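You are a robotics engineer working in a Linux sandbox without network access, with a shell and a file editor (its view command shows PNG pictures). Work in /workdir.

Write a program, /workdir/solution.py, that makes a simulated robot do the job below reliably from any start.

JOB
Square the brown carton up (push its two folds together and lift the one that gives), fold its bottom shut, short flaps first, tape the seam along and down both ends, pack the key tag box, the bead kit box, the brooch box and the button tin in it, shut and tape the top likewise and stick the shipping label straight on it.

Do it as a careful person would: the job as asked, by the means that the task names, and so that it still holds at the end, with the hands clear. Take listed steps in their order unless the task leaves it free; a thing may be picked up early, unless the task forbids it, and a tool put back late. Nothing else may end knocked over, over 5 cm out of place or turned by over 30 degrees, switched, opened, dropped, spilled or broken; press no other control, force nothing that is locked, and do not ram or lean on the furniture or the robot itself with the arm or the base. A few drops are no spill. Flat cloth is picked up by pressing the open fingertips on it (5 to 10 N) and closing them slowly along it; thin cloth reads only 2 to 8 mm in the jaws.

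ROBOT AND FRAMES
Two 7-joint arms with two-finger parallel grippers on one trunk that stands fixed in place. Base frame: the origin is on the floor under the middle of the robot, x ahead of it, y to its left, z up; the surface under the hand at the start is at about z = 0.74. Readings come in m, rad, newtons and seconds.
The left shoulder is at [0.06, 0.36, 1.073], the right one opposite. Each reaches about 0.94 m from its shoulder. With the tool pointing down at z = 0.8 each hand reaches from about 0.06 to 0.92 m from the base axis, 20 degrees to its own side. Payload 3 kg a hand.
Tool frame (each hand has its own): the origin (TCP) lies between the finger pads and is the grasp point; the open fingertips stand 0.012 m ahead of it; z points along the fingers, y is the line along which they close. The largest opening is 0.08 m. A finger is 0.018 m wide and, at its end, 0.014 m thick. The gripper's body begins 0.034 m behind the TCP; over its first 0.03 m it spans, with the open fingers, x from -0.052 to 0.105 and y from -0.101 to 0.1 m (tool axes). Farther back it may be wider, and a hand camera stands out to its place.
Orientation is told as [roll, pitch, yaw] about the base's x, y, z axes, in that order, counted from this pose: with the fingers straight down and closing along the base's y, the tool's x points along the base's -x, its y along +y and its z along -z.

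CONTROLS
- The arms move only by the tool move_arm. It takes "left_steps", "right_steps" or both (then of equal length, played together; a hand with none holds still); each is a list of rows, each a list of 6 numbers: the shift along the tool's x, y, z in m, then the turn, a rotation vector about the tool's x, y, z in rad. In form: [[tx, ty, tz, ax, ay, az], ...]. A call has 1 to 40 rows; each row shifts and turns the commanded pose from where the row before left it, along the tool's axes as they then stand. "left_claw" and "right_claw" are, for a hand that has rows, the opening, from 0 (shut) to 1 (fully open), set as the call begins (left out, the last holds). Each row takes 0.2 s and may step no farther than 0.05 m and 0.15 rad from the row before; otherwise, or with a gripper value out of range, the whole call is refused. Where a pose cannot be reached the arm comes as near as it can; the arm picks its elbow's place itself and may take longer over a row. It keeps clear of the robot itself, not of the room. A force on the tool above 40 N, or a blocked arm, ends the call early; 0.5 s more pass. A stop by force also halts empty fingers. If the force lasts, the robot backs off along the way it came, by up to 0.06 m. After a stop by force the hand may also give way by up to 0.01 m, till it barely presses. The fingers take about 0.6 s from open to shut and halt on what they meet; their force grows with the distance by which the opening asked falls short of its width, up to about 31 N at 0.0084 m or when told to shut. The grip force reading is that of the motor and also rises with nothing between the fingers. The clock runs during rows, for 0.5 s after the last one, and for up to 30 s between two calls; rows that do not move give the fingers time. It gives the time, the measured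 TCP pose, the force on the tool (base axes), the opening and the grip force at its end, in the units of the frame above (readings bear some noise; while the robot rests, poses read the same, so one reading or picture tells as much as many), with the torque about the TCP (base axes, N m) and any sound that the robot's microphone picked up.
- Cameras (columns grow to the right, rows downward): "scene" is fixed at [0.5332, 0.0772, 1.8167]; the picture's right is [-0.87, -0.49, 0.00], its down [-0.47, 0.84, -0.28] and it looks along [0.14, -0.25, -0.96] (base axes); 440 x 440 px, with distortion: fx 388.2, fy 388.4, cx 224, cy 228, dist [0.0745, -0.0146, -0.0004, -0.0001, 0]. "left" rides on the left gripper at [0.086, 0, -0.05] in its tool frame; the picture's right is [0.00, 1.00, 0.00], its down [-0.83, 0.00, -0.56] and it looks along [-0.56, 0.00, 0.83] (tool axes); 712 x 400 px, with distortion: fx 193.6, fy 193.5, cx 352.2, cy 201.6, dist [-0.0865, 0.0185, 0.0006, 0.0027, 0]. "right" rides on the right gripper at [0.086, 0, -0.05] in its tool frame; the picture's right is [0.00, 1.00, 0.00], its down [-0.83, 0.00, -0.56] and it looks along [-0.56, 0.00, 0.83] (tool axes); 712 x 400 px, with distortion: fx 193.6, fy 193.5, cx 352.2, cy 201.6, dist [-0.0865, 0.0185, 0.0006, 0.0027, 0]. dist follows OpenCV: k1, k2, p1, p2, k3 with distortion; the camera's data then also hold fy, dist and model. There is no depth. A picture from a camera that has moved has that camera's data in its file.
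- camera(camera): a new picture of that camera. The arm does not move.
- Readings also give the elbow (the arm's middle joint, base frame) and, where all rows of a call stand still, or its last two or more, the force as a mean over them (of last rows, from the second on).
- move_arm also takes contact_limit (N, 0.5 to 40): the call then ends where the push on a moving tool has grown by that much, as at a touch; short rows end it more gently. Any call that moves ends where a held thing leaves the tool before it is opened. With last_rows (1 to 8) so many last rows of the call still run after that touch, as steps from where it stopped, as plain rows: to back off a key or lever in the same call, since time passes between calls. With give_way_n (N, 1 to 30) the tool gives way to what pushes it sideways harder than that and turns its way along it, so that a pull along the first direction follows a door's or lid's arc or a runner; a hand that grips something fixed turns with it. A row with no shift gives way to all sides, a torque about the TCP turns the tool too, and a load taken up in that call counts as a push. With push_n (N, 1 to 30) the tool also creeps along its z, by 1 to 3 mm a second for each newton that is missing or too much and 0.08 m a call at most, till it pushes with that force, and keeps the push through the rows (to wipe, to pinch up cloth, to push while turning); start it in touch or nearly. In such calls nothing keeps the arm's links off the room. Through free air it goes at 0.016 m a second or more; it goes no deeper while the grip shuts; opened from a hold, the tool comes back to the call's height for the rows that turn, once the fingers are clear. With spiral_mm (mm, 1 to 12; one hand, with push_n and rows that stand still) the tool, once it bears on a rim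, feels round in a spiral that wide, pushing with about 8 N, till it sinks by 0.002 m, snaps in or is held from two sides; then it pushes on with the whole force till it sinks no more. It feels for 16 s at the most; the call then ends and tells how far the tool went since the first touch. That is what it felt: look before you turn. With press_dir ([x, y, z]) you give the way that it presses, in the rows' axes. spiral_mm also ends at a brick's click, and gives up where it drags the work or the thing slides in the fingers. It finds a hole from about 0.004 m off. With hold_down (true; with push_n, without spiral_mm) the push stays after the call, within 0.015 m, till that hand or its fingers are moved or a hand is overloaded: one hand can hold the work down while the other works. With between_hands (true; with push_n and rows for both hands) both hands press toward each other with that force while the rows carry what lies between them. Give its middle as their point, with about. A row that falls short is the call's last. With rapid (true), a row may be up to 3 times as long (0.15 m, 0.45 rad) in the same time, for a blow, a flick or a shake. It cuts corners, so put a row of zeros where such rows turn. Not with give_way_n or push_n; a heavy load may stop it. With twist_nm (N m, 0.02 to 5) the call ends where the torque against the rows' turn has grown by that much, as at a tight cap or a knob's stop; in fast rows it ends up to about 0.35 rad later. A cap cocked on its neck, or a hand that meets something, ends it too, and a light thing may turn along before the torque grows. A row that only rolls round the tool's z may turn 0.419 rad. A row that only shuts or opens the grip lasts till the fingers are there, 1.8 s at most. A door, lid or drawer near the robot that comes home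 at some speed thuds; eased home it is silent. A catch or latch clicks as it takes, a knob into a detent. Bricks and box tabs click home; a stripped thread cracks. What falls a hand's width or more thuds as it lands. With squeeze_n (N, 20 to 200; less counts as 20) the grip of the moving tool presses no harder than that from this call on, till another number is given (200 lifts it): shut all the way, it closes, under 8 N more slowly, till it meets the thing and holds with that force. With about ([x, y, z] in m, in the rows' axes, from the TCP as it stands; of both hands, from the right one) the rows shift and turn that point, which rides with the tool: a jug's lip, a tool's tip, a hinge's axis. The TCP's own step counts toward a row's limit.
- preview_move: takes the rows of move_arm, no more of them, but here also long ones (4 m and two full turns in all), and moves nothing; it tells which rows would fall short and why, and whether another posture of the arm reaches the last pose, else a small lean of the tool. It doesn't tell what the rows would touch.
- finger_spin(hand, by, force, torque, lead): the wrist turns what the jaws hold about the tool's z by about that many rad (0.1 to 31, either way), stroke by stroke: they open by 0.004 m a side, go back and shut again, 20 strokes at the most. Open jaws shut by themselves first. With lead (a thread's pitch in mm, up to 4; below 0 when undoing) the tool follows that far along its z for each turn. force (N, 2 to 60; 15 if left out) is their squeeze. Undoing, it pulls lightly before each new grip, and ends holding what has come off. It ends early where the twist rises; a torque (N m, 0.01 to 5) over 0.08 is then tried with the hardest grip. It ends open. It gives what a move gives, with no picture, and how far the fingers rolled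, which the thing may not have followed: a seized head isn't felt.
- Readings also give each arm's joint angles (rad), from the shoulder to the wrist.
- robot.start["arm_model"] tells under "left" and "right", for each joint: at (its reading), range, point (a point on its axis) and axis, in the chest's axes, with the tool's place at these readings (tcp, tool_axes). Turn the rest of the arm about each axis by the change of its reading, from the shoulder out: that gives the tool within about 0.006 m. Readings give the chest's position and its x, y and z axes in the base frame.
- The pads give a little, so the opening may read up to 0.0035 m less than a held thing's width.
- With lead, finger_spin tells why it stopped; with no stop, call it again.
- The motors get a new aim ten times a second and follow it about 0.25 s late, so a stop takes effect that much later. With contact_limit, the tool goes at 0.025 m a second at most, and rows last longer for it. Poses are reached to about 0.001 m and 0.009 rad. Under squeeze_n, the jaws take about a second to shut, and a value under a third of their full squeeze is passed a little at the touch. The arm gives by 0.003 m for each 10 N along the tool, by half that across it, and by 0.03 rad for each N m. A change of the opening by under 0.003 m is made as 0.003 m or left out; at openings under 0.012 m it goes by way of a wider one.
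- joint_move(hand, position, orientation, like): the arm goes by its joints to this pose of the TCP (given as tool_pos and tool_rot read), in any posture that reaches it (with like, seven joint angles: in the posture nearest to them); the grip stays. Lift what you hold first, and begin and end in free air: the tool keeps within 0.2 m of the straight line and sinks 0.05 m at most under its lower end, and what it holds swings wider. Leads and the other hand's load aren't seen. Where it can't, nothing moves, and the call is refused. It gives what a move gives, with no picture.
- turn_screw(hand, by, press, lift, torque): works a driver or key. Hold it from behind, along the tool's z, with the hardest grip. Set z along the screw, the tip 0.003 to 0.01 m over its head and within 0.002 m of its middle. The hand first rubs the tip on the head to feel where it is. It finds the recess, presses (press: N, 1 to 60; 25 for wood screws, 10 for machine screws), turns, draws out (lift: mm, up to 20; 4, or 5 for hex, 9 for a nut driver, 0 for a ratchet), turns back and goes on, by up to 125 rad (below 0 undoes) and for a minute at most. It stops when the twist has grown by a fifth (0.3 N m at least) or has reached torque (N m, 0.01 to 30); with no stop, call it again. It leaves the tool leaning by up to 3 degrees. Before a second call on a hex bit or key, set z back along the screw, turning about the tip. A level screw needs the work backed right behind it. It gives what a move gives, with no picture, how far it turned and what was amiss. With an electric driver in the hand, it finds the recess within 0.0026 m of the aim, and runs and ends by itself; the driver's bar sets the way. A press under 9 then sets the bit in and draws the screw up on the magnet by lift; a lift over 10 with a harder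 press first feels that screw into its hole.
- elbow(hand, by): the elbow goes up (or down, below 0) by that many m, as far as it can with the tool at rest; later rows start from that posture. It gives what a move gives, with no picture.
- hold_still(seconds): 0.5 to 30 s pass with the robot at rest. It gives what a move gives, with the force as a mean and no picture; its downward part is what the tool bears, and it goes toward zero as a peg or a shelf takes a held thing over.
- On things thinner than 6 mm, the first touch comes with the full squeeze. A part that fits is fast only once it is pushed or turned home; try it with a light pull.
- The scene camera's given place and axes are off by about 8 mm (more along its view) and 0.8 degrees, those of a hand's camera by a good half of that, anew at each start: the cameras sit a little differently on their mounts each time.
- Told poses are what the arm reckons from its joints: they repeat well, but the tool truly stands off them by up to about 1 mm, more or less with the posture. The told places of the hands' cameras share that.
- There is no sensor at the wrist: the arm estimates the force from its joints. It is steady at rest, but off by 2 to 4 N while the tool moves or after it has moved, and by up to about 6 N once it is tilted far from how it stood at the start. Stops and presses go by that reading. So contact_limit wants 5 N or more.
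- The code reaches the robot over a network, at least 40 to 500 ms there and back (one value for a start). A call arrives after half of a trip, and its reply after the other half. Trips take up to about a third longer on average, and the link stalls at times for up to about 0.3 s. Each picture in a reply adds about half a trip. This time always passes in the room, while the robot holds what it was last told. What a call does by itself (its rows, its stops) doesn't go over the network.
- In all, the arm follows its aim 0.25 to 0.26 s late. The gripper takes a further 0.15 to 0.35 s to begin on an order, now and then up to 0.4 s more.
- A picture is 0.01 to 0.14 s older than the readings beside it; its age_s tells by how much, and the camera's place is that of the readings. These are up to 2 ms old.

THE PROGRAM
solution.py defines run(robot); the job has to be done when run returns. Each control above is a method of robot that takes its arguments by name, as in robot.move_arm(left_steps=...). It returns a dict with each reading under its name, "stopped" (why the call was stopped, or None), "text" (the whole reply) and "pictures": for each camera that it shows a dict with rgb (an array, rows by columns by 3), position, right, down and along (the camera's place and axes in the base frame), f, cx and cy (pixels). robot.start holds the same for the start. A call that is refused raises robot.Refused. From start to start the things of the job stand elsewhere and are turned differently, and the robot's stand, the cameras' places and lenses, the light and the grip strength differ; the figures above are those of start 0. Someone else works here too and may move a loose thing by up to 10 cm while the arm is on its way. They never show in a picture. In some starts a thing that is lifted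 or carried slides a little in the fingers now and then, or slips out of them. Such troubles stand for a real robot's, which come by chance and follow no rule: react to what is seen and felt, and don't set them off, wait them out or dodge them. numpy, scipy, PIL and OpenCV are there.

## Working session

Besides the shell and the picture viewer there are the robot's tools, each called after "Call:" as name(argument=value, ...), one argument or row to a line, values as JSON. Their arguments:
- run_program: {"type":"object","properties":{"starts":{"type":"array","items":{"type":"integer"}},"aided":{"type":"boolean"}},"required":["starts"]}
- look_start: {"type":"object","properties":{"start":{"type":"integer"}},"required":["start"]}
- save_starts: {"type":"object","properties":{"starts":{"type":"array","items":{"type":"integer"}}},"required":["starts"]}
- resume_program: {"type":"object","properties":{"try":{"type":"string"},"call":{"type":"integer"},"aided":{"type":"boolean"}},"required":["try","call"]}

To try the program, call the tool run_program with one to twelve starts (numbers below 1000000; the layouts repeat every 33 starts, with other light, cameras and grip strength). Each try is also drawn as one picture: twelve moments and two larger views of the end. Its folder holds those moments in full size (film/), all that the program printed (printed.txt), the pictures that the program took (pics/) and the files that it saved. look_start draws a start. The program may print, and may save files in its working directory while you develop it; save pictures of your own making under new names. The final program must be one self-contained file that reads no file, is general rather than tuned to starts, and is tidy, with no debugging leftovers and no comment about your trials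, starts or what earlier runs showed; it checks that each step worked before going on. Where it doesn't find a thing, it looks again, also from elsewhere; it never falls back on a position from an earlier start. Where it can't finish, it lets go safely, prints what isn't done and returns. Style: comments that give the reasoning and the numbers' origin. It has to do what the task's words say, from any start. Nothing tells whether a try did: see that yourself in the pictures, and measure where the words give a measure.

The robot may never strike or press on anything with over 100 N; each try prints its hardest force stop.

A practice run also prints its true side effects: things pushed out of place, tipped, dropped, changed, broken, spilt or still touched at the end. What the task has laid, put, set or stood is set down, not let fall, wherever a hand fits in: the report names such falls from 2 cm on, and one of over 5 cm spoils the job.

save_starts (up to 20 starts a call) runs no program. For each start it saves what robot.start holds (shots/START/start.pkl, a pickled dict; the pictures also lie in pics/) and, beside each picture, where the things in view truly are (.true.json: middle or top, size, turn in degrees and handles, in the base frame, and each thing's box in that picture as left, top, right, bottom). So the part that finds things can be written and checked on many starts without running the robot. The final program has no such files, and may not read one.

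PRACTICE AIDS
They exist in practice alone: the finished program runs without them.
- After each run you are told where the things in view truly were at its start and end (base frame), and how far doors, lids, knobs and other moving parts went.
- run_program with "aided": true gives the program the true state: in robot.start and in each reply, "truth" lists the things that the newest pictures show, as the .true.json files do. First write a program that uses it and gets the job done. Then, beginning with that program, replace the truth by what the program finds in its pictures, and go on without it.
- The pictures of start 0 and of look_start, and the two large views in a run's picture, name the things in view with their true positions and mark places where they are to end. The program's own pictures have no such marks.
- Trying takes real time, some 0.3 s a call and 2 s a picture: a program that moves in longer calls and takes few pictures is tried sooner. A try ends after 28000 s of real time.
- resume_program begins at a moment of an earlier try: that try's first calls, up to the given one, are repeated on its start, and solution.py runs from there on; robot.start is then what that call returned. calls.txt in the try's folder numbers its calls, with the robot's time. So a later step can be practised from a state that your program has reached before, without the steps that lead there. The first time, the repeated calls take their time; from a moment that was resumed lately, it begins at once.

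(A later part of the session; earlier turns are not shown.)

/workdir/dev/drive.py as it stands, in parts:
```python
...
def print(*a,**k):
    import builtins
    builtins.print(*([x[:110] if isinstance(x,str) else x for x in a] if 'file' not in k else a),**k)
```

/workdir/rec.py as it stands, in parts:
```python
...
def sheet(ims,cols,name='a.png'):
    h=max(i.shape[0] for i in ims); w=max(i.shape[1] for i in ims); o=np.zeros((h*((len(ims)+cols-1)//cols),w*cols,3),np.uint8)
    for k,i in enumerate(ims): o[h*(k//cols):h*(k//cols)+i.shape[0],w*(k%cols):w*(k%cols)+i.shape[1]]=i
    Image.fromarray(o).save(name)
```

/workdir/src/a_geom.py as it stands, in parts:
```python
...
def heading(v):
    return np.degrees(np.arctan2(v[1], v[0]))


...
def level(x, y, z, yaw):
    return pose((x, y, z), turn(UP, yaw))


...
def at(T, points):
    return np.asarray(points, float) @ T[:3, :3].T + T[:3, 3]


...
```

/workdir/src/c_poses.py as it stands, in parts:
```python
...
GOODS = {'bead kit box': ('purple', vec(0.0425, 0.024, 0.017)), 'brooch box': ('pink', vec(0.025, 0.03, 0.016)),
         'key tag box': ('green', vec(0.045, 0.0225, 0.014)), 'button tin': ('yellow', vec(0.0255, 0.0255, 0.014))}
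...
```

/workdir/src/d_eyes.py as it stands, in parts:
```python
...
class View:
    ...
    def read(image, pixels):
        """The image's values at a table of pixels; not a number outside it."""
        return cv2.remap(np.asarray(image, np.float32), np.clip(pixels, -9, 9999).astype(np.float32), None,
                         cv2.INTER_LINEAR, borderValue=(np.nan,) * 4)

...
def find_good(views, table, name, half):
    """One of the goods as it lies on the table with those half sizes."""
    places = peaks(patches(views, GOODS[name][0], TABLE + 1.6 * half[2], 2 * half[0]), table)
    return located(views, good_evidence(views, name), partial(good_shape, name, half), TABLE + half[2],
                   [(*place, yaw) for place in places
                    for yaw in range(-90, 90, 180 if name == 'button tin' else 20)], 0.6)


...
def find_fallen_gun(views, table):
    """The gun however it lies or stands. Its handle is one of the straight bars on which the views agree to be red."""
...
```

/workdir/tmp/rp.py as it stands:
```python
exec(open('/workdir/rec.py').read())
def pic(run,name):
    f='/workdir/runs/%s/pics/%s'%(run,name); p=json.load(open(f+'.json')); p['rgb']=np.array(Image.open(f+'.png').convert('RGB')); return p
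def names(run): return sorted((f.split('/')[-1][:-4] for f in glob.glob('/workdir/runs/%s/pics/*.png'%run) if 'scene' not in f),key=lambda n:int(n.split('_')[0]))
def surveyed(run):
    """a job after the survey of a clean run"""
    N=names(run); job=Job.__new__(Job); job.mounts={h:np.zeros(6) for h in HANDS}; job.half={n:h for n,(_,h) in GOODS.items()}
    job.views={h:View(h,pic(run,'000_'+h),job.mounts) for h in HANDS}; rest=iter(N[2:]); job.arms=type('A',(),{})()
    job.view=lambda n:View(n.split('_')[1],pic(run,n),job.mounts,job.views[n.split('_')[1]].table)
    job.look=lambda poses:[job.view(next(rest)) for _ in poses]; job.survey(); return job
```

Call:
run_program(
  starts=[119,120,121,122,123,124,125,126,127,128],
)

```text
start 119: the program ran to its end; ended at 1878 s after 813 calls; force stops 0; side effects: none; picture: runs/151_start119/film.png
truly, at the start (base frame, m): brown carton middle [0.625, -0.125, 0.742], turned -90.0 degrees; key tag box middle [0.53, 0.239, 0.754], turned -70.0 degrees; brown carton inside top [0.58, -0.125, 0.818], turned -90.0 degrees; bead kit box middle [0.52, 0.145, 0.757], turned 5.0 degrees; brooch box middle [0.638, 0.029, 0.756], turned -48.0 degrees; button tin middle [0.477, 0.045, 0.754], turned -124.0 degrees; shipping label middle [0.76, 0.09, 0.815], turned -90.0 degrees; brown carton back wall middle [0.625, -0.275, 0.751], turned to 178.0 degrees (shut 90.0, open 0.0); brown carton back bottom flap middle [0.536, -0.275, 0.751], turned to 0.0 degrees (shut 90.0, open 0.0); brown carton back top flap middle [0.714, -0.275, 0.751], turned to 0.0 degrees (shut 90.0, open 0.0); brown carton front bottom flap middle [0.536, -0.125, 0.742], turned to 0.0 degrees (shut 90.0, open 0.0); brown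 carton left wall middle [0.625, -0.09, 0.748], turned to 2.0 degrees (shut 90.0, open 0.0); brown carton left bottom flap middle [0.54, -0.09, 0.748], turned to 0.0 degrees (shut 90.0, open 0.0); brown carton front top flap middle [0.714, -0.125, 0.742], turned to 0.0 degrees (shut 90.0, open 0.0); brown carton left top flap middle [0.71, -0.09, 0.748], turned to 0.0 degrees (shut 90.0, open 0.0); red tape gun middle [0.639, -0.506, 0.769], turned 10.0 degrees
truly, at the end (base frame, m): brown carton middle [0.627, -0.077, 0.792], turned -38.0 degrees; shipping label middle [0.555, -0.162, 0.845], turned -128.0 degrees
truly, parts that move: brown carton back wall turns from 90 (shut) to 0 (open) degrees: 178 at the start, 45 to 178 on the way, 90.3 at the end; brown carton back bottom flap turns from 90 (shut) to 0 (open) degrees: 0 at the start, -0.7 to 90.3 on the way, 90 at the end; brown carton back top flap turns from 90 (shut) to 0 (open) degrees: 0 at the start, -0.6 to 90.3 on the way, 90.3 at the end; brown carton front bottom flap turns from 90 (shut) to 0 (open) degrees: 0 at the start, 0 to 90.3 on the way, 90 at the end; brown carton left wall turns from 90 (shut) to 0 (open) degrees: 2 at the start, 2 to 135 on the way, 89.7 at the end; brown carton left bottom flap turns from 90 (shut) to 0 (open) degrees: 0 at the start, -0.1 to 149.5 on the way, 89.7 at the end; brown carton front top flap turns from 90 (shut) to 0 (open) degrees: 0 at the start, -126.9 to 90.4 on the way, 90.2 at the end; brown carton left top flap turns from 90 (shut) to 0 (open) degrees: 0 at the start, -0.2 to 145.5 on the way, 90 at the end
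The carton is packed, taped and labelled.

start 120: the program ran to its end; ended at 3006 s after 1246 calls; force stops 1, the hardest at 40 N; side effects: none; picture: runs/151_start120/film.png
truly, at the start (base frame, m): brown carton middle [0.707, -0.031, 0.742], turned -102.0 degrees; key tag box middle [0.56, 0.02, 0.754], turned -102.0 degrees; brown carton inside top [0.663, -0.022, 0.818], turned -102.0 degrees; bead kit box middle [0.631, 0.213, 0.757], turned -175.0 degrees; brooch box middle [0.744, 0.255, 0.756], turned -164.0 degrees; button tin middle [0.744, 0.151, 0.754], turned -95.0 degrees; shipping label middle [0.875, 0.167, 0.815], turned -75.0 degrees; brown carton back bottom flap middle [0.589, -0.159, 0.751], turned to 0.0 degrees (shut 90.0, open 0.0); brown carton back wall middle [0.676, -0.178, 0.751], turned to 178.0 degrees (shut 90.0, open 0.0); brown carton front bottom flap middle [0.62, -0.013, 0.742], turned to 0.0 degrees (shut 90.0, open 0.0); brown carton back top flap middle [0.763, -0.196, 0.751], turned to 0.0 degrees (shut 90.0, open 0.0); brown carton left bottom flap middle [0.631, 0.021, 0.748], turned to 0.0 degrees (shut 90.0, open 0.0); brown carton left wall middle [0.714, 0.003, 0.748], turned to 2.0 degrees (shut 90.0, open 0.0); brown carton front top flap middle [0.794, -0.049, 0.742], turned to 0.0 degrees (shut 90.0, open 0.0); brown carton left top flap middle [0.797, -0.014, 0.748], turned to 0.0 degrees (shut 90.0, open 0.0); label feeder middle [0.9, 0.173, 0.777], turned -75.0 degrees
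truly, at the end (base frame, m): brown carton middle [0.669, -0.079, 0.792], turned -39.0 degrees; shipping label middle [0.604, -0.165, 0.845], turned -129.0 degrees
truly, parts that move: brown carton back bottom flap turns from 90 (shut) to 0 (open) degrees: 0 at the start, -0.4 to 90.4 on the way, 90 at the end; brown carton back wall turns from 90 (shut) to 0 (open) degrees: 178 at the start, 45 to 178 on the way, 90.7 at the end; brown carton front bottom flap turns from 90 (shut) to 0 (open) degrees: 0 at the start, 0 to 90.4 on the way, 90 at the end; brown carton back top flap turns from 90 (shut) to 0 (open) degrees: 0 at the start, -0.8 to 90.4 on the way, 90.3 at the end; brown carton left bottom flap turns from 90 (shut) to 0 (open) degrees: 0 at the start, 0 to 150.3 on the way, 89.7 at the end; brown carton left wall turns from 90 (shut) to 0 (open) degrees: 2 at the start, 2 to 135 on the way, 89.3 at the end; brown carton front top flap turns from 90 (shut) to 0 (open) degrees: 0 at the start, -125.3 to 90.4 on the way, 90.3 at the end; brown carton left top flap turns from 90 (shut) to 0 (open) degrees: 0 at the start, 0 to 152 on the way, 90.1 at the end
Trouble in taping the top: what was held has left the hand
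Trouble in taping the top: the tape gun does not come back to its place
Trouble in taping the top: stopped in row 5 (right hand): the force on the tool passed its limit at 40 N (the readings are from after the stop); the commanded pose is now the measured one
The carton is packed, taped and labelled.

start 121: the program ran to its end; ended at 472 s after 210 calls; force stops 0; side effects: none; picture: runs/151_start121/film.png
truly, at the start (base frame, m): brown carton middle [0.625, -0.259, 0.742], turned -107.0 degrees; key tag box middle [0.592, -0.057, 0.754], turned -94.0 degrees; brown carton inside top [0.582, -0.246, 0.818], turned -107.0 degrees; bead kit box middle [0.511, -0.003, 0.757], turned 90.0 degrees; brooch box middle [0.635, 0.088, 0.756], turned 129.0 degrees; button tin middle [0.708, -0.091, 0.754], turned 103.0 degrees; shipping label middle [0.803, -0.114, 0.815], turned -88.0 degrees; brown carton back bottom flap middle [0.496, -0.377, 0.751], turned to 0.0 degrees (shut 90.0, open 0.0); brown carton back wall middle [0.581, -0.402, 0.751], turned to 178.0 degrees (shut 90.0, open 0.0); brown carton front bottom flap middle [0.54, -0.233, 0.742], turned to 0.0 degrees (shut 90.0, open 0.0); brown carton back top flap middle [0.666, -0.428, 0.751], turned to 0.0 degrees (shut 90.0, open 0.0); brown carton left bottom flap middle [0.554, -0.201, 0.748], turned to 0.0 degrees (shut 90.0, open 0.0); brown carton left wall middle [0.635, -0.225, 0.748], turned to 2.0 degrees (shut 90.0, open 0.0); brown carton front top flap middle [0.71, -0.285, 0.742], turned to 0.0 degrees (shut 90.0, open 0.0); brown carton left top flap middle [0.716, -0.25, 0.748], turned to 0.0 degrees (shut 90.0, open 0.0); red tape gun middle [0.658, -0.61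, 0.769], turned 15.0 degrees
truly, at the end (base frame, m): brown carton middle [0.625, -0.259, 0.742], turned -107.0 degrees; key tag box middle [0.592, -0.057, 0.754], turned -94.0 degrees; brown carton inside top [0.582, -0.246, 0.818], turned -107.0 degrees; bead kit box middle [0.512, 0.241, 0.757], turned 180.0 degrees; brooch box middle [0.698, 0.2, 0.756], turned 90.0 degrees; button tin middle [0.708, -0.091, 0.754], turned 103.0 degrees; shipping label middle [0.803, -0.114, 0.815], turned -88.0 degrees; brown carton right bottom flap middle [0.49, -0.412, 0.744], turned to -0.0 degrees (shut 90.0, open 0.0)
truly, parts that move: brown carton back bottom flap turns from 90 (shut) to 0 (open) degrees: 0 at the start, 0 to 0 on the way, 0 at the end; brown carton back wall turns from 90 (shut) to 0 (open) degrees: 178 at the start, 178 to 178 on the way, 178 at the end; brown carton front bottom flap turns from 90 (shut) to 0 (open) degrees: 0 at the start, 0 to 0 on the way, 0 at the end; brown carton back top flap turns from 90 (shut) to 0 (open) degrees: 0 at the start, 0 to 0 on the way, 0 at the end; brown carton left bottom flap turns from 90 (shut) to 0 (open) degrees: 0 at the start, 0 to 0 on the way, 0 at the end; brown carton left wall turns from 90 (shut) to 0 (open) degrees: 2 at the start, 2 to 2 on the way, 2 at the end; brown carton front top flap turns from 90 (shut) to 0 (open) degrees: 0 at the start, 0 to 0 on the way, 0 at the end; brown carton left top flap turns from 90 (shut) to 0 (open) degrees: 0 at the start, 0 to 0 on the way, 0 at the end
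Trouble in making room: the key tag box does not stay in place
Trouble in making room: the key tag box does not stay in place
Trouble in making room: the key tag box does not stay in place
Trouble in making room: the key tag box does not stay in place
Not done: making room, squaring the carton up, standing it bottom up, folding the bottom, taping the bottom, turning it over, packing, folding the top, taping the top, labelling.

start 122: the program ran to its end; ended at 1705 s after 785 calls; force stops 0; side effects: none; picture: runs/151_start122/film.png
truly, at the start (base frame, m): brown carton middle [0.61, -0.097, 0.742], turned -107.0 degrees; key tag box middle [0.517, 0.303, 0.754], turned 15.0 degrees; brown carton inside top [0.567, -0.083, 0.818], turned -107.0 degrees; bead kit box middle [0.518, 0.179, 0.757], turned -78.0 degrees; brooch box middle [0.663, 0.306, 0.756], turned 27.0 degrees; button tin middle [0.591, 0.084, 0.754], turned -167.0 degrees; shipping label middle [0.687, 0.12, 0.815], turned -74.0 degrees; brown carton front bottom flap middle [0.525, -0.07, 0.742], turned to 0.0 degrees (shut 90.0, open 0.0); brown carton left bottom flap middle [0.539, -0.038, 0.748], turned to 0.0 degrees (shut 90.0, open 0.0); brown carton back bottom flap middle [0.481, -0.214, 0.751], turned to 0.0 degrees (shut 90.0, open 0.0); brown carton left wall middle [0.62, -0.063, 0.748], turned to 2.0 degrees (shut 90.0, open 0.0); brown carton back wall middle [0.566, -0.24, 0.751], turned to 178.0 degrees (shut 90.0, open 0.0); brown carton left top flap middle [0.701, -0.088, 0.748], turned to 0.0 degrees (shut 90.0, open 0.0); brown carton front top flap middle [0.695, -0.123, 0.742], turned to 0.0 degrees (shut 90.0, open 0.0); brown carton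 back top flap middle [0.651, -0.266, 0.751], turned to 0.0 degrees (shut 90.0, open 0.0); label feeder middle [0.712, 0.127, 0.777], turned -74.0 degrees
truly, at the end (base frame, m): brown carton middle [0.628, -0.081, 0.792], turned -39.0 degrees; shipping label middle [0.556, -0.162, 0.845], turned -129.0 degrees
truly, parts that move: brown carton front bottom flap turns from 90 (shut) to 0 (open) degrees: 0 at the start, 0 to 90.3 on the way, 90 at the end; brown carton left bottom flap turns from 90 (shut) to 0 (open) degrees: 0 at the start, 0 to 148.4 on the way, 89.7 at the end; brown carton back bottom flap turns from 90 (shut) to 0 (open) degrees: 0 at the start, -1 to 90.3 on the way, 90 at the end; brown carton left wall turns from 90 (shut) to 0 (open) degrees: 2 at the start, 2 to 135 on the way, 89.6 at the end; brown carton back wall turns from 90 (shut) to 0 (open) degrees: 178 at the start, 45 to 178 on the way, 90.4 at the end; brown carton left top flap turns from 90 (shut) to 0 (open) degrees: 0 at the start, -0.3 to 145.6 on the way, 90 at the end; brown carton front top flap turns from 90 (shut) to 0 (open) degrees: 0 at the start, -127.1 to 90.3 on the way, 90.2 at the end; brown carton back top flap turns from 90 (shut) to 0 (open) degrees: 0 at the start, -0.7 to 90.3 on the way, 90.3 at the end
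The carton is packed, taped and labelled.

start 123: the program ran to its end; ended at 1890 s after 894 calls; force stops 0; side effects: none; picture: runs/151_start123/film.png
truly, at the start (base frame, m): key tag box middle [0.556, 0.239, 0.754], turned -166.0 degrees; brown carton inside top [0.658, -0.095, 0.818], turned -114.0 degrees; bead kit box middle [0.554, 0.092, 0.757], turned 32.0 degrees; brooch box middle [0.767, 0.21, 0.756], turned -55.0 degrees; button tin middle [0.699, 0.064, 0.754], turned -104.0 degrees; shipping label middle [0.858, 0.01, 0.815], turned -71.0 degrees; brown carton back wall middle [0.637, -0.25, 0.751], turned to 178.0 degrees (shut 90.0, open 0.0); brown carton back top flap middle [0.718, -0.287, 0.751], turned to 0.0 degrees (shut 90.0, open 0.0); brown carton back bottom flap middle [0.556, -0.213, 0.751], turned to 0.0 degrees (shut 90.0, open 0.0); brown carton right bottom flap middle [0.545, -0.247, 0.744], turned to -0.0 degrees (shut 90.0, open 0.0); red tape gun middle [0.689, -0.485, 0.769], turned 23.0 degrees; brown carton front top flap middle [0.78, -0.15, 0.742], turned to 0.0 degrees (shut 90.0, open 0.0); brown carton left wall middle [0.713, -0.081, 0.748], turned to 2.0 degrees (shut 90.0, open 0.0); brown carton front bottom flap middle [0.618, -0.077, 0.742], turned to 0.0 degrees (shut 90.0, open 0.0); brown carton left top flap middle [0.791, -0.116, 0.748], turned to 0.0 degrees (shut 90.0, open 0.0); brown carton left bottom flap middle [0.636, -0.046, 0.748], turned to 0.0 degrees (shut 90.0, open 0.0)
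truly, at the end (base frame, m): brown carton middle [0.628, -0.094, 0.792], turned -40.0 degrees; shipping label middle [0.567, -0.186, 0.845], turned -129.0 degrees
truly, parts that move: brown carton back wall turns from 90 (shut) to 0 (open) degrees: 178 at the start, 45 to 178 on the way, 90.9 at the end; brown carton back top flap turns from 90 (shut) to 0 (open) degrees: 0 at the start, -0.8 to 90.3 on the way, 90.3 at the end; brown carton back bottom flap turns from 90 (shut) to 0 (open) degrees: 0 at the start, -1.5 to 90.3 on the way, 90 at the end; brown carton right bottom flap turns from 90 (shut) to 0 (open) degrees: -0 at the start, -0 to 151.1 on the way, 89.7 at the end; brown carton front top flap turns from 90 (shut) to 0 (open) degrees: 0 at the start, -126 to 90.3 on the way, 90.2 at the end; brown carton left wall turns from 90 (shut) to 0 (open) degrees: 2 at the start, 2 to 135 on the way, 89.1 at the end; brown carton front bottom flap turns from 90 (shut) to 0 (open) degrees: 0 at the start, 0 to 90.3 on the way, 90 at the end; brown carton left top flap turns from 90 (shut) to 0 (open) degrees: 0 at the start, -0.7 to 146.4 on the way, 90 at the end
Trouble in taping the bottom: what was held has left the hand
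Trouble in packing: what was held has left the hand
The carton is packed, taped and labelled.

start 124: the program ran to its end; ended at 1705 s after 800 calls; force stops 0; side effects: none; picture: runs/151_start124/film.png
truly, at the start (base frame, m): brown carton middle [0.725, -0.225, 0.742], turned -90.0 degrees; key tag box middle [0.656, -0.02, 0.754], turned -90.0 degrees; brown carton inside top [0.68, -0.225, 0.818], turned -90.0 degrees; bead kit box middle [0.612, 0.111, 0.757], turned 145.0 degrees; brooch box middle [0.717, 0.073, 0.756], turned 101.0 degrees; button tin middle [0.737, -0.034, 0.754], turned 102.0 degrees; shipping label middle [0.86, -0.01, 0.815], turned -90.0 degrees; brown carton back bottom flap middle [0.636, -0.375, 0.751], turned to 0.0 degrees (shut 90.0, open 0.0); brown carton front bottom flap middle [0.636, -0.225, 0.742], turned to 0.0 degrees (shut 90.0, open 0.0); brown carton left bottom flap middle [0.64, -0.19, 0.748], turned to 0.0 degrees (shut 90.0, open 0.0); brown carton back wall middle [0.725, -0.375, 0.751], turned to 178.0 degrees (shut 90.0, open 0.0); brown carton left wall middle [0.725, -0.19, 0.748], turned to 2.0 degrees (shut 90.0, open 0.0); brown carton back top flap middle [0.814, -0.375, 0.751], turned to 0.0 degrees (shut 90.0, open 0.0); brown carton front top flap middle [0.814, -0.225, 0.742], turned to 0.0 degrees (shut 90.0, open 0.0); brown carton left top flap middle [0.81, -0.19, 0.748], turned to 0.0 degrees (shut 90.0, open 0.0)
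truly, at the end (base frame, m): brown carton middle [0.668, -0.117, 0.792], turned -39.0 degrees; shipping label middle [0.594, -0.202, 0.845], turned -128.0 degrees
truly, parts that move: brown carton back bottom flap turns from 90 (shut) to 0 (open) degrees: 0 at the start, -1 to 90.3 on the way, 90 at the end; brown carton front bottom flap turns from 90 (shut) to 0 (open) degrees: 0 at the start, 0 to 90.3 on the way, 90 at the end; brown carton left bottom flap turns from 90 (shut) to 0 (open) degrees: 0 at the start, 0 to 146.8 on the way, 89.7 at the end; brown carton back wall turns from 90 (shut) to 0 (open) degrees: 178 at the start, 45 to 178 on the way, 90.3 at the end; brown carton left wall turns from 90 (shut) to 0 (open) degrees: 2 at the start, 2 to 135 on the way, 89.7 at the end; brown carton back top flap turns from 90 (shut) to 0 (open) degrees: 0 at the start, -0.9 to 90.3 on the way, 90.3 at the end; brown carton front top flap turns from 90 (shut) to 0 (open) degrees: 0 at the start, -125.7 to 90.3 on the way, 90.3 at the end; brown carton left top flap turns from 90 (shut) to 0 (open) degrees: 0 at the start, 0 to 143.8 on the way, 90 at the end
The carton is packed, taped and labelled.

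start 125: the program ran to its end; ended at 1636 s after 784 calls; force stops 0; side effects: none; picture: runs/151_start125/film.png
truly, at the start (base frame, m): brown carton middle [0.638, -0.25, 0.742], turned -100.0 degrees; key tag box middle [0.595, 0.03, 0.754], turned -42.0 degrees; brown carton inside top [0.594, -0.242, 0.818], turned -100.0 degrees; bead kit box middle [0.587, 0.153, 0.757], turned -98.0 degrees; brooch box middle [0.695, 0.173, 0.756], turned -61.0 degrees; button tin middle [0.73, -0.003, 0.754], turned -63.0 degrees; shipping label middle [0.845, -0.038, 0.815], turned -98.0 degrees; brown carton front bottom flap middle [0.551, -0.234, 0.742], turned to 0.0 degrees (shut 90.0, open 0.0); brown carton back bottom flap middle [0.524, -0.381, 0.751], turned to 0.0 degrees (shut 90.0, open 0.0); brown carton left bottom flap middle [0.561, -0.2, 0.748], turned to 0.0 degrees (shut 90.0, open 0.0); brown carton left wall middle [0.645, -0.215, 0.748], turned to 2.0 degrees (shut 90.0, open 0.0); brown carton back wall middle [0.611, -0.397, 0.751], turned to 178.0 degrees (shut 90.0, open 0.0); brown carton left top flap middle [0.728, -0.231, 0.748], turned to 0.0 degrees (shut 90.0, open 0.0); brown carton front top flap middle [0.726, -0.266, 0.742], turned to 0.0 degrees (shut 90.0, open 0.0); brown carton back top flap middle [0.698, -0.413, 0.751], turned to 0.0 degrees (shut 90.0, open 0.0)
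truly, at the end (base frame, m): brown carton middle [0.627, -0.098, 0.792], turned -39.0 degrees; shipping label middle [0.556, -0.181, 0.845], turned -129.0 degrees
truly, parts that move: brown carton front bottom flap turns from 90 (shut) to 0 (open) degrees: 0 at the start, 0 to 90.3 on the way, 90 at the end; brown carton back bottom flap turns from 90 (shut) to 0 (open) degrees: 0 at the start, -1.5 to 90.3 on the way, 90 at the end; brown carton left bottom flap turns from 90 (shut) to 0 (open) degrees: 0 at the start, 0 to 170.5 on the way, 89.7 at the end; brown carton left wall turns from 90 (shut) to 0 (open) degrees: 2 at the start, 2 to 135 on the way, 89.9 at the end; brown carton back wall turns from 90 (shut) to 0 (open) degrees: 178 at the start, 45 to 178 on the way, 90.1 at the end; brown carton left top flap turns from 90 (shut) to 0 (open) degrees: 0 at the start, -0.2 to 152.3 on the way, 90.5 at the end; brown carton front top flap turns from 90 (shut) to 0 (open) degrees: 0 at the start, -126.8 to 90.4 on the way, 90.3 at the end; brown carton back top flap turns from 90 (shut) to 0 (open) degrees: 0 at the start, -0.4 to 90.3 on the way, 90.3 at the end
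The carton is packed, taped and labelled.

start 126: the program ran to its end; ended at 1276 s after 525 calls; force stops 0; side effects: none; picture: runs/151_start126/film.png
truly, at the start (base frame, m): brown carton middle [0.554, -0.038, 0.742], turned -96.0 degrees; key tag box middle [0.443, 0.172, 0.754], turned -3.0 degrees; brown carton inside top [0.509, -0.034, 0.818], turned -96.0 degrees; bead kit box middle [0.438, 0.326, 0.757], turned -143.0 degrees; brooch box middle [0.577, 0.305, 0.756], turned 28.0 degrees; button tin middle [0.574, 0.139, 0.754], turned -33.0 degrees; shipping label middle [0.734, 0.165, 0.815], turned -109.0 degrees; brown carton front bottom flap middle [0.465, -0.029, 0.742], turned to 0.0 degrees (shut 90.0, open 0.0); brown carton left bottom flap middle [0.473, 0.005, 0.748], turned to 0.0 degrees (shut 90.0, open 0.0); brown carton left wall middle [0.557, -0.003, 0.748], turned to 2.0 degrees (shut 90.0, open 0.0); brown carton back bottom flap middle [0.451, -0.178, 0.751], turned to 0.0 degrees (shut 90.0, open 0.0); brown carton back wall middle [0.539, -0.187, 0.751], turned to 178.0 degrees (shut 90.0, open 0.0); brown carton left top flap middle [0.642, -0.012, 0.748], turned to 0.0 degrees (shut 90.0, open 0.0); brown carton front top flap middle [0.642, -0.047, 0.742], turned to 0.0 degrees (shut 90.0, open 0.0); brown carton back top flap middle [0.627, -0.196, 0.751], turned to 0.0 degrees (shut 90.0, open 0.0); label feeder middle [0.759, 0.157, 0.777], turned -109.0 degrees
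truly, at the end (base frame, m): brown carton middle [0.58, -0.034, 0.866], turned 127.0 degrees; key tag box middle [0.522, 0.399, 0.754], turned 0.0 degrees; brown carton inside top [0.519, -0.08, 0.911], turned 127.0 degrees; bead kit box middle [0.438, 0.326, 0.757], turned -143.0 degrees; brooch box middle [0.577, 0.305, 0.756], turned 28.0 degrees; button tin middle [0.669, 0.359, 0.754], turned -30.0 degrees; shipping label middle [0.734, 0.165, 0.815], turned -109.0 degrees; red tape gun middle [1.009, -0.3, 0.802], turned 170.0 degrees; leaflet middle [1.015, -0.05, 0.873], turned -92.0 degrees; brown carton left wall middle [0.587, -0.169, 0.866], turned to 89.6 degrees (shut 90.0, open 0.0); pen pot middle [1.155, -0.55, 0.789], turned -90.0 degrees; brown carton left bottom flap middle [0.564, -0.138, 0.913], turned to 90.0 degrees (shut 90.0, open 0.0)
truly, parts that move: brown carton front bottom flap turns from 90 (shut) to 0 (open) degrees: 0 at the start, 0 to 90.3 on the way, 90.3 at the end; brown carton left bottom flap turns from 90 (shut) to 0 (open) degrees: 0 at the start, -0.2 to 151 on the way, 90 at the end; brown carton left wall turns from 90 (shut) to 0 (open) degrees: 2 at the start, 2 to 135 on the way, 89.6 at the end; brown carton back bottom flap turns from 90 (shut) to 0 (open) degrees: 0 at the start, -0.7 to 90.3 on the way, 90.3 at the end; brown carton back wall turns from 90 (shut) to 0 (open) degrees: 178 at the start, 45 to 178 on the way, 90.4 at the end; brown carton left top flap turns from 90 (shut) to 0 (open) degrees: 0 at the start, 0 to 0.5 on the way, 0.5 at the end; brown carton front top flap turns from 90 (shut) to 0 (open) degrees: 0 at the start, -0.6 to 1.9 on the way, -0.1 at the end; brown carton back top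 flap turns from 90 (shut) to 0 (open) degrees: 0 at the start, -0.5 to 2.9 on the way, 0 at the end
Trouble in taping the bottom: what was held has left the hand
Trouble in taping the bottom: the right hand does not feel what it should press on
Trouble in taping the bottom: the right hand fell short
Trouble in taping the bottom: the right hand fell short
Trouble in taping the bottom: the right hand fell short
Not done: taping the bottom, turning it over, packing, folding the top, taping the top, labelling.

start 127: the program ran to its end; ended at 2337 s after 876 calls; force stops 2, the hardest at 40 N; side effects: none; picture: runs/151_start127/film.png
truly, at the start (base frame, m): brown carton middle [0.755, -0.244, 0.742], turned -84.0 degrees; key tag box middle [0.609, -0.012, 0.754], turned 138.0 degrees; brown carton inside top [0.711, -0.248, 0.818], turned -84.0 degrees; bead kit box middle [0.638, 0.109, 0.757], turned -98.0 degrees; brooch box middle [0.73, 0.141, 0.756], turned -125.0 degrees; button tin middle [0.732, -0.053, 0.754], turned -153.0 degrees; shipping label middle [0.855, 0.085, 0.815], turned -119.0 degrees; brown carton front bottom flap middle [0.667, -0.253, 0.742], turned to 0.0 degrees (shut 90.0, open 0.0); brown carton left bottom flap middle [0.667, -0.217, 0.748], turned to 0.0 degrees (shut 90.0, open 0.0); brown carton back bottom flap middle [0.682, -0.402, 0.751], turned to 0.0 degrees (shut 90.0, open 0.0); brown carton left wall middle [0.752, -0.209, 0.748], turned to 2.0 degrees (shut 90.0, open 0.0); brown carton back wall middle [0.771, -0.393, 0.751], turned to 178.0 degrees (shut 90.0, open 0.0); label feeder middle [0.878, 0.072, 0.777], turned -119.0 degrees; brown carton left top flap middle [0.836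, -0.2, 0.748], turned to 0.0 degrees (shut 90.0, open 0.0); brown carton front top flap middle [0.844, -0.235, 0.742], turned to 0.0 degrees (shut 90.0, open 0.0)
truly, at the end (base frame, m): brown carton middle [0.68, -0.064, 0.866], turned 127.0 degrees; key tag box middle [0.606, 0.239, 0.754], turned 180.0 degrees; brown carton inside top [0.619, -0.11, 0.911], turned 127.0 degrees; bead kit box middle [0.77, 0.3, 0.757], turned -180.0 degrees; brooch box middle [0.741, 0.199, 0.756], turned -90.0 degrees; shipping label middle [0.855, 0.085, 0.815], turned -119.0 degrees; red tape gun middle [0.795, -0.529, 0.789], turned -137.0 degrees; brown carton left wall middle [0.685, -0.199, 0.866], turned to 89.7 degrees (shut 90.0, open 0.0); brown carton left top flap middle [0.686, -0.2, 0.782], turned to -0.9 degrees (shut 90.0, open 0.0); brown carton left bottom flap middle [0.663, -0.168, 0.913], turned to 90.0 degrees (shut 90.0, open 0.0)
truly, parts that move: brown carton front bottom flap turns from 90 (shut) to 0 (open) degrees: 0 at the start, 0 to 90.3 on the way, 90.3 at the end; brown carton left bottom flap turns from 90 (shut) to 0 (open) degrees: 0 at the start, 0 to 152.5 on the way, 90 at the end; brown carton back bottom flap turns from 90 (shut) to 0 (open) degrees: 0 at the start, -0.6 to 90.3 on the way, 90.3 at the end; brown carton left wall turns from 90 (shut) to 0 (open) degrees: 2 at the start, 2 to 135 on the way, 89.7 at the end; brown carton back wall turns from 90 (shut) to 0 (open) degrees: 178 at the start, 45 to 178 on the way, 90.3 at the end; brown carton left top flap turns from 90 (shut) to 0 (open) degrees: 0 at the start, -0.9 to 0 on the way, -0.9 at the end; brown carton front top flap turns from 90 (shut) to 0 (open) degrees: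 0 at the start, -0.6 to 2.1 on the way, 0.1 at the end; brown carton right bottom flap turns from 90 (shut) to 0 (open) degrees: -0 at the start, -0.1 to 145.3 on the way, 90 at the end
Trouble in taping the bottom: what was held has left the hand
Trouble in taping the bottom: the tape gun does not come back to its place
Trouble in taping the bottom: the tape gun does not come back to its place
Trouble in taping the bottom: stopped in row 5 (right hand): the force on the tool passed its limit at 40 N (the readings are from after the stop); the commanded pose is now the measured one
Trouble in taping the bottom: stopped in row 5 (right hand): the force on the tool passed its limit at 40 N (the readings are from after the stop); the commanded pose is now the measured one
Not done: taping the bottom, turning it over, packing, folding the top, taping the top, labelling.

start 128: the program ran to its end; ended at 1842 s after 809 calls; force stops 0; side effects: none; picture: runs/151_start128/film.png
truly, at the start (base frame, m): brown carton middle [0.569, -0.147, 0.742], turned -78.0 degrees; key tag box middle [0.553, 0.052, 0.754], turned 79.0 degrees; brown carton inside top [0.525, -0.156, 0.818], turned -78.0 degrees; bead kit box middle [0.555, 0.177, 0.757], turned 98.0 degrees; brooch box middle [0.638, 0.228, 0.756], turned 52.0 degrees; button tin middle [0.639, 0.074, 0.754], turned 69.0 degrees; shipping label middle [0.767, 0.078, 0.815], turned -96.0 degrees; brown carton back wall middle [0.599, -0.294, 0.751], turned to 178.0 degrees (shut 90.0, open 0.0); brown carton back bottom flap middle [0.512, -0.312, 0.751], turned to 0.0 degrees (shut 90.0, open 0.0); brown carton back top flap middle [0.686, -0.276, 0.751], turned to 0.0 degrees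 (shut 90.0, open 0.0); label feeder middle [0.793, 0.076, 0.777], turned -96.0 degrees; brown carton front bottom flap middle [0.482, -0.165, 0.742], turned to 0.0 degrees (shut 90.0, open 0.0); brown carton left wall middle [0.561, -0.113, 0.748], turned to 2.0 degrees (shut 90.0, open 0.0); brown carton front top flap middle [0.656, -0.129, 0.742], turned to 0.0 degrees (shut 90.0, open 0.0); brown carton left bottom flap middle [0.478, -0.13, 0.748], turned to 0.0 degrees (shut 90.0, open 0.0); red tape gun middle [0.774, -0.491, 0.769], turned 26.0 degrees
truly, at the end (base frame, m): brown carton middle [0.627, -0.076, 0.792], turned -39.0 degrees; shipping label middle [0.566, -0.162, 0.845], turned -128.0 degrees
truly, parts that move: brown carton back wall turns from 90 (shut) to 0 (open) degrees: 178 at the start, 45 to 178 on the way, 90.6 at the end; brown carton back bottom flap turns from 90 (shut) to 0 (open) degrees: 0 at the start, -0.8 to 90.3 on the way, 90 at the end; brown carton back top flap turns from 90 (shut) to 0 (open) degrees: 0 at the start, -0.8 to 90.3 on the way, 90.3 at the end; brown carton front bottom flap turns from 90 (shut) to 0 (open) degrees: 0 at the start, 0 to 90.3 on the way, 90 at the end; brown carton left wall turns from 90 (shut) to 0 (open) degrees: 2 at the start, 2 to 135 on the way, 89.4 at the end; brown carton front top flap turns from 90 (shut) to 0 (open) degrees: 0 at the start, -127.2 to 90.4 on the way, 90.2 at the end; brown carton left bottom flap turns from 90 (shut) to 0 (open) degrees: 0 at the start, 0 to 149.2 on the way, 89.7 at the end; brown carton left top flap turns from 90 (shut) to 0 (open) degrees: 0 at the start, -0.1 to 146.4 on the way, 90 at the end
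The carton is packed, taped and labelled.
```

```bash
cd /workdir; cat > tmp/k121.py <<'EOF'
import os; os.environ['OMP_NUM_THREADS']=os.environ['OPENBLAS_NUM_THREADS']='1'
exec(open('/workdir/tmp/rp.py').read())
from PIL import ImageDraw
run='151_start121'; job=surveyed(run); N=names(run); name='key tag box'; half=GOODS[name][1]
print(N[8:]); print(np.round(job.goods[name][:3,3],3),heading(job.goods[name][:3,0]))
SUP=[0]; _bf=best_fit
def best_fit(*a):
    r=_bf(*a); SUP[0]=r; return r
ims=[]; true=level(0.592,-0.057,0.754,-94)
for n in N[10:22]:
    v=job.view(n); F=find_good([v],job.table,name,half); print(n,np.round(v.told[:3,3],2),F is not None,np.round(SUP[0][0],3),'%.2f'%SUP[0][1])
    im=Image.fromarray(pic(run,n)['rgb']); ImageDraw.Draw(im).text((4,4),n,fill=(255,255,0)); ims.append(np.array(im))
sheet(ims[:6],3,'/workdir/tmp/o.png')
EOF
cat > tmp/gX.py <<'EOF'
import os; os.environ['OMP_NUM_THREADS']=os.environ['OPENBLAS_NUM_THREADS']='1'
exec(open('/workdir/tmp/rp.py').read())
from PIL import ImageDraw
run=sys.argv[1]; job=surveyed(run); N=names(run); num=[int(n.split('_')[0]) for n in N]
print('home',np.round(job.gun[:3,3],3),heading(job.gun[:3,0]),'front',job.front,[ (np.round(at(F,(-.15,0,-.2)),2),h[1]) for F,h in job.leaflet])
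i=10; trips=[]
while i<len(N)-2:
    if all('right' in n for n in N[i:i+3]) and num[i+2]-num[i]<16 and num[i]-num[i-1]>1: trips.append(N[i:i+3]); i+=3
    else: i+=1
out={}
for t in trips[int(sys.argv[2]):int(sys.argv[3])]:
    F=find_fallen_gun([job.view(n) for n in t],job.table); out[t[0]]=F
    print(run,t,None if F is None else (np.round(F[:3,3],3),np.round(Rotation.from_matrix(F[:3,:3]).as_euler('ZYX',degrees=True))),flush=True)
    pickle.dump(out,open('/workdir/tmp/guns_%s.pkl'%run,'wb'))
print(len(trips))
EOF
(python3 tmp/gX.py 151_start127 0 40 > tmp/g127.txt 2>&1 &) ; (python3 tmp/k121.py; python3 tmp/gX.py 151_start126 0 6 > tmp/g126.txt 2>&1 &) ; sleep 1
```

```text
['031_left', '046_left', '062_left', '067_left', '072_left', '077_left', '082_left', '086_left', '091_left', '096_left', '103_left', '107_left', '110_left', '115_left', '120_left', '125_left', '129_left', '134_left', '138_left', '143_left', '147_left', '154_left', '158_left', '161_left', '166_left', '170_left', '175_left', '179_left', '184_left', '189_left', '193_left', '198_left', '204_left', '207_left', '211_left', '215_left', '220_left', '224_left', '229_left', '233_left', '237_left', '242_left', '246_left']
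[ 0.592 -0.056  0.754] 85.76534008481993
062_left [ 0.59 -0.14  0.89] False [ 0.59  -0.09  85.255] 0.47
067_left [0.43 0.18 1.07] True [ 0.592 -0.056 86.203] 0.88
072_left [ 0.59 -0.14  0.89] False [ 0.59  -0.089 85.637] 0.48
077_left [0.43 0.18 1.07] True [ 0.592 -0.056 86.118] 0.97
082_left [ 0.59 -0.14  0.89] False [ 0.59  -0.091 85.478] 0.48
086_left [0.43 0.18 1.07] True [  0.592  -0.056 -93.342] 0.94
091_left [ 0.59 -0.14  0.89] False [  0.59   -0.089 -94.644] 0.45
096_left [0.43 0.18 1.07] True [  0.592  -0.056 -94.226] 0.94
103_left [ 0.38 -0.13  1.03] True [  0.594  -0.056 -94.866] 0.85
107_left [0.41 0.08 1.03] True [ 0.593 -0.056 86.244] 0.98
110_left [0.59 0.17 1.03] True [  0.591  -0.056 -95.233] 0.90
115_left [ 0.58 -0.14  0.89] False [ 0.59  -0.092 85.482] 0.48
```

View /workdir/tmp/o.png

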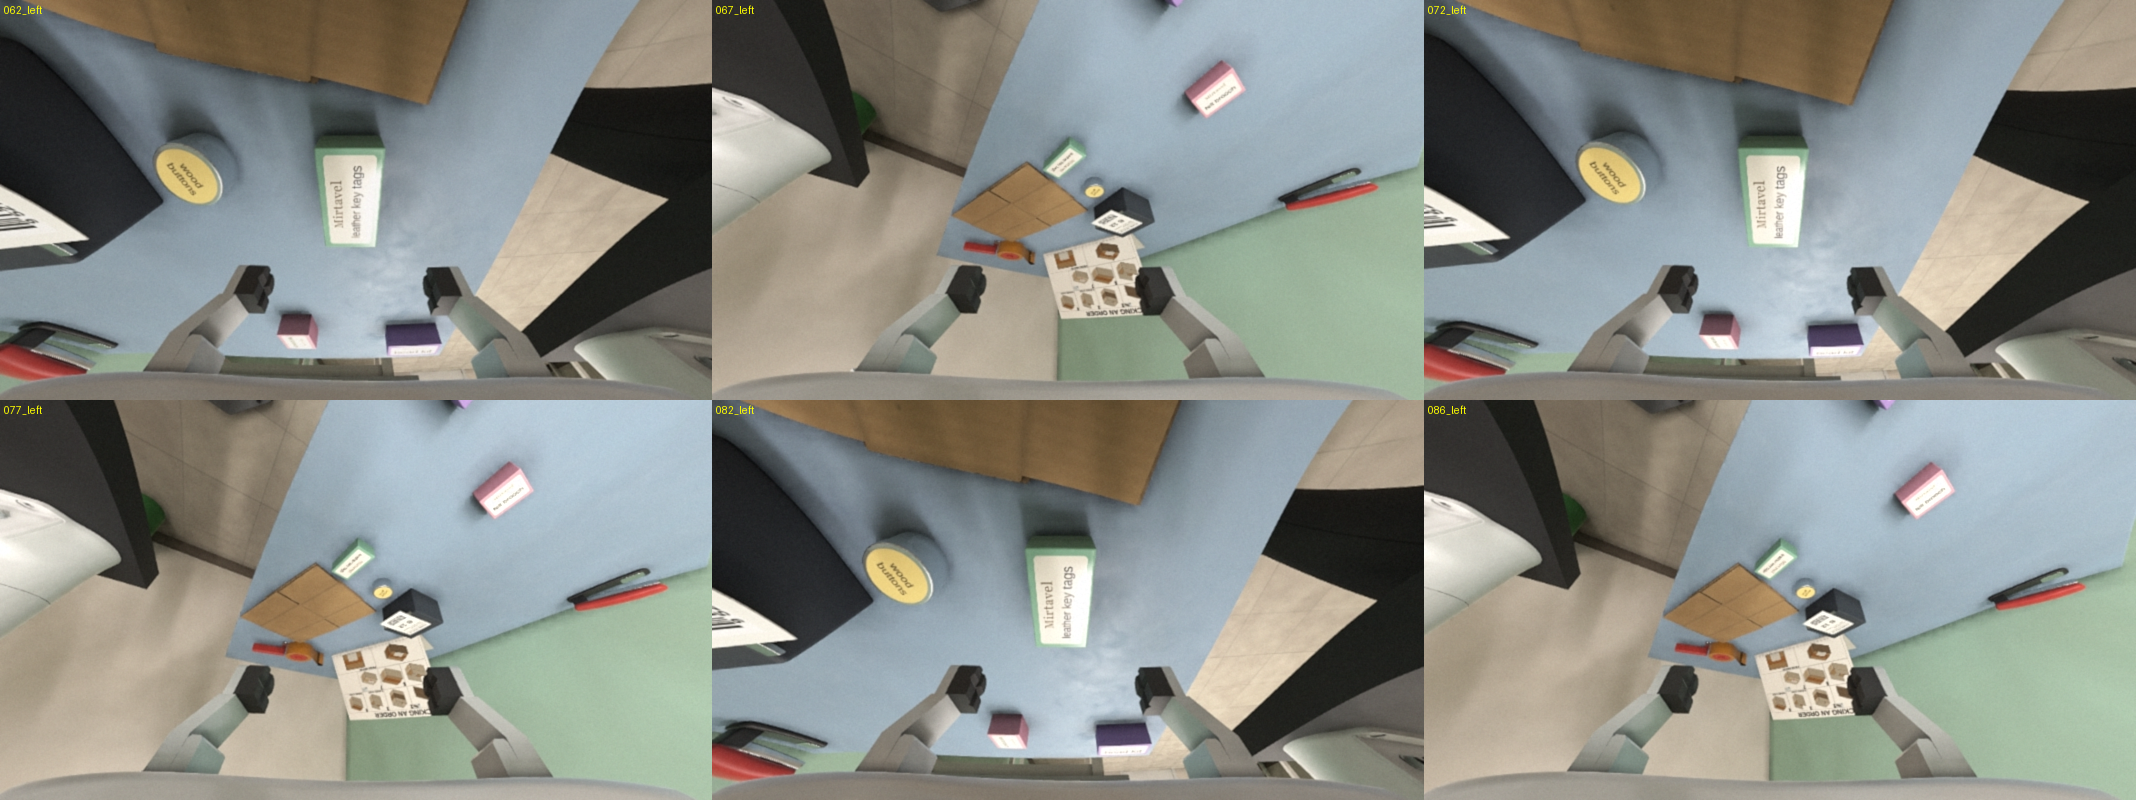

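```bash
cd /workdir; cat tmp/g127.txt; echo ------; cat tmp/g126.txt; echo -----; cat tmp/g120.txt 2>/dev/null; wc -l src/*.py; grep -n "^def \|^class \|    def " src/e_job.py
```

```text
home [ 0.809 -0.617  0.769] 30.595026147135048 front 0.515 []
151_start127 ['394_right', '397_right', '401_right'] (array([ 0.925, -0.427,  0.789]), array([154., -20., -93.]))
151_start127 ['405_right', '408_right', '412_right'] (array([ 0.926, -0.426,  0.789]), array([153., -20., -91.]))
151_start127 ['427_right', '430_right', '435_right'] (array([ 0.932, -0.429,  0.79 ]), array([150., -20., -94.]))
------
home [ 0.636 -0.42   0.769] 33.523631718046246 front 0.375 [(array([ 0.92, -0.05,  0.74]), np.float64(0.2100000000000002))]
151_start126 ['374_right', '378_right', '382_right'] (array([ 0.856, -0.324,  0.789]), array([167., -20., -93.]))
151_start126 ['385_right', '388_right', '392_right'] (array([ 0.857, -0.324,  0.788]), array([166., -20., -90.]))
-----
   139 src/a_geom.py
   270 src/b_arm.py
   284 src/c_poses.py
   460 src/d_eyes.py
   986 src/e_job.py
  2139 total
12:class Job:
15:    def __init__(self, robot):
28:    def steps(self):
35:    def attempt(self, name, step):
50:    def let_go(self):
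70:    def picture(self, hand):
75:    def look(self, poses):
81:    def retire(self, hand):
88:    def seek(self, name, find, hands, near, round_by=0.):
96:    def locate(self, name, find, hand, places, away):
108:    def approach(self, name, find, place, plan, avoid=()):
121:    def feel(self, hand, direction, force, give, reach):
137:    def rake(self, hand, path, avoid=()):
144:    def expect(self, flaps, angle):
149:    def see_box(self, views):
150:        def on_its_side(floor, skew):
168:    def measure_box(self, hands=HANDS):
171:        def find(views):
176:    def see_flat(self, views):
179:    def survey(self):
206:    def fixtures(self):
212:    def bulk(self):
216:    def others(self, *names):
222:    def make_room(self):
225:        def drawback(site):
251:    def flat_way(self, flat):
253:        def drawback(way):
261:    def drag(self):
263:        def plan(flat):
286:    def grasps(self, name, choices=None, shift=0):
304:    def best_grasp(self, name, choices, onward):
313:    def pick(self, name, choices, onward):
317:        def find(views):
325:        def plan(place):
344:    def take_hold(self, name):
349:    def free_place(self, name, *following):
356:        def lack(place, things):
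367:        def drawback(first):
374:    def put_aside(self, name, *following):
380:        def goal(grasp):
396:    def draw_out(self, name):
403:        def drawback(way):
411:        def room(path):
424:    def settle(self):
443:    def nudge(self, name, good):
449:        def choice(way, yaw):
471:    def set_down(self, path, hand='left'):
477:    def square_up(self):
481:        def plan(flat):
488:        def lifted(press):
492:        def opened(angle, rise=0.):
495:        def right_alone(angles, press, down):
521:    def roll(self, box, goal, along):
529:        def go(part, **options):
538:    def stand_up(self):
545:    def turn_over(self):
558:    def fold(self):
575:    def stroke(self, flap, seen):
598:    def crease(self, flap):
600:        def on_face(angles):
616:    def spin(self, by):
629:            def both(frames, beyond, height=0.):
649:    def tape(self):
678:    def ways_to_tape(self, gun):
685:    def take_gun(self):
689:        def plan(gun):
701:    def grip_gun(self, tool, state):
710:    def run_tape(self):
729:    def put_gun(self):
745:    def fetch_gun(self):
772:    def obstacles(self):
776:    def way_out(self, gun, spare):
782:        def merit(path):
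789:    def way_home(self, gun, spare):
793:        def room(tools):
796:        def drawback(choice):
802:        def descent(grip):
820:    def bend_near_flap(self, there, back, opening):
836:    def pack(self):
861:    def look_into_box(self):
872:    def put_in(self, name, offset, lean, y, beneath, gap):
875:        def way_in(grasp):
903:    def clear_feeder(self):
907:        def drawback(site):
917:    def stick_label(self):
929:    def pinch_label(self):
933:    def peel_label(self):
937:        def plan(label):
954:    def lay_label(self, slant):
979:def run(robot):
```

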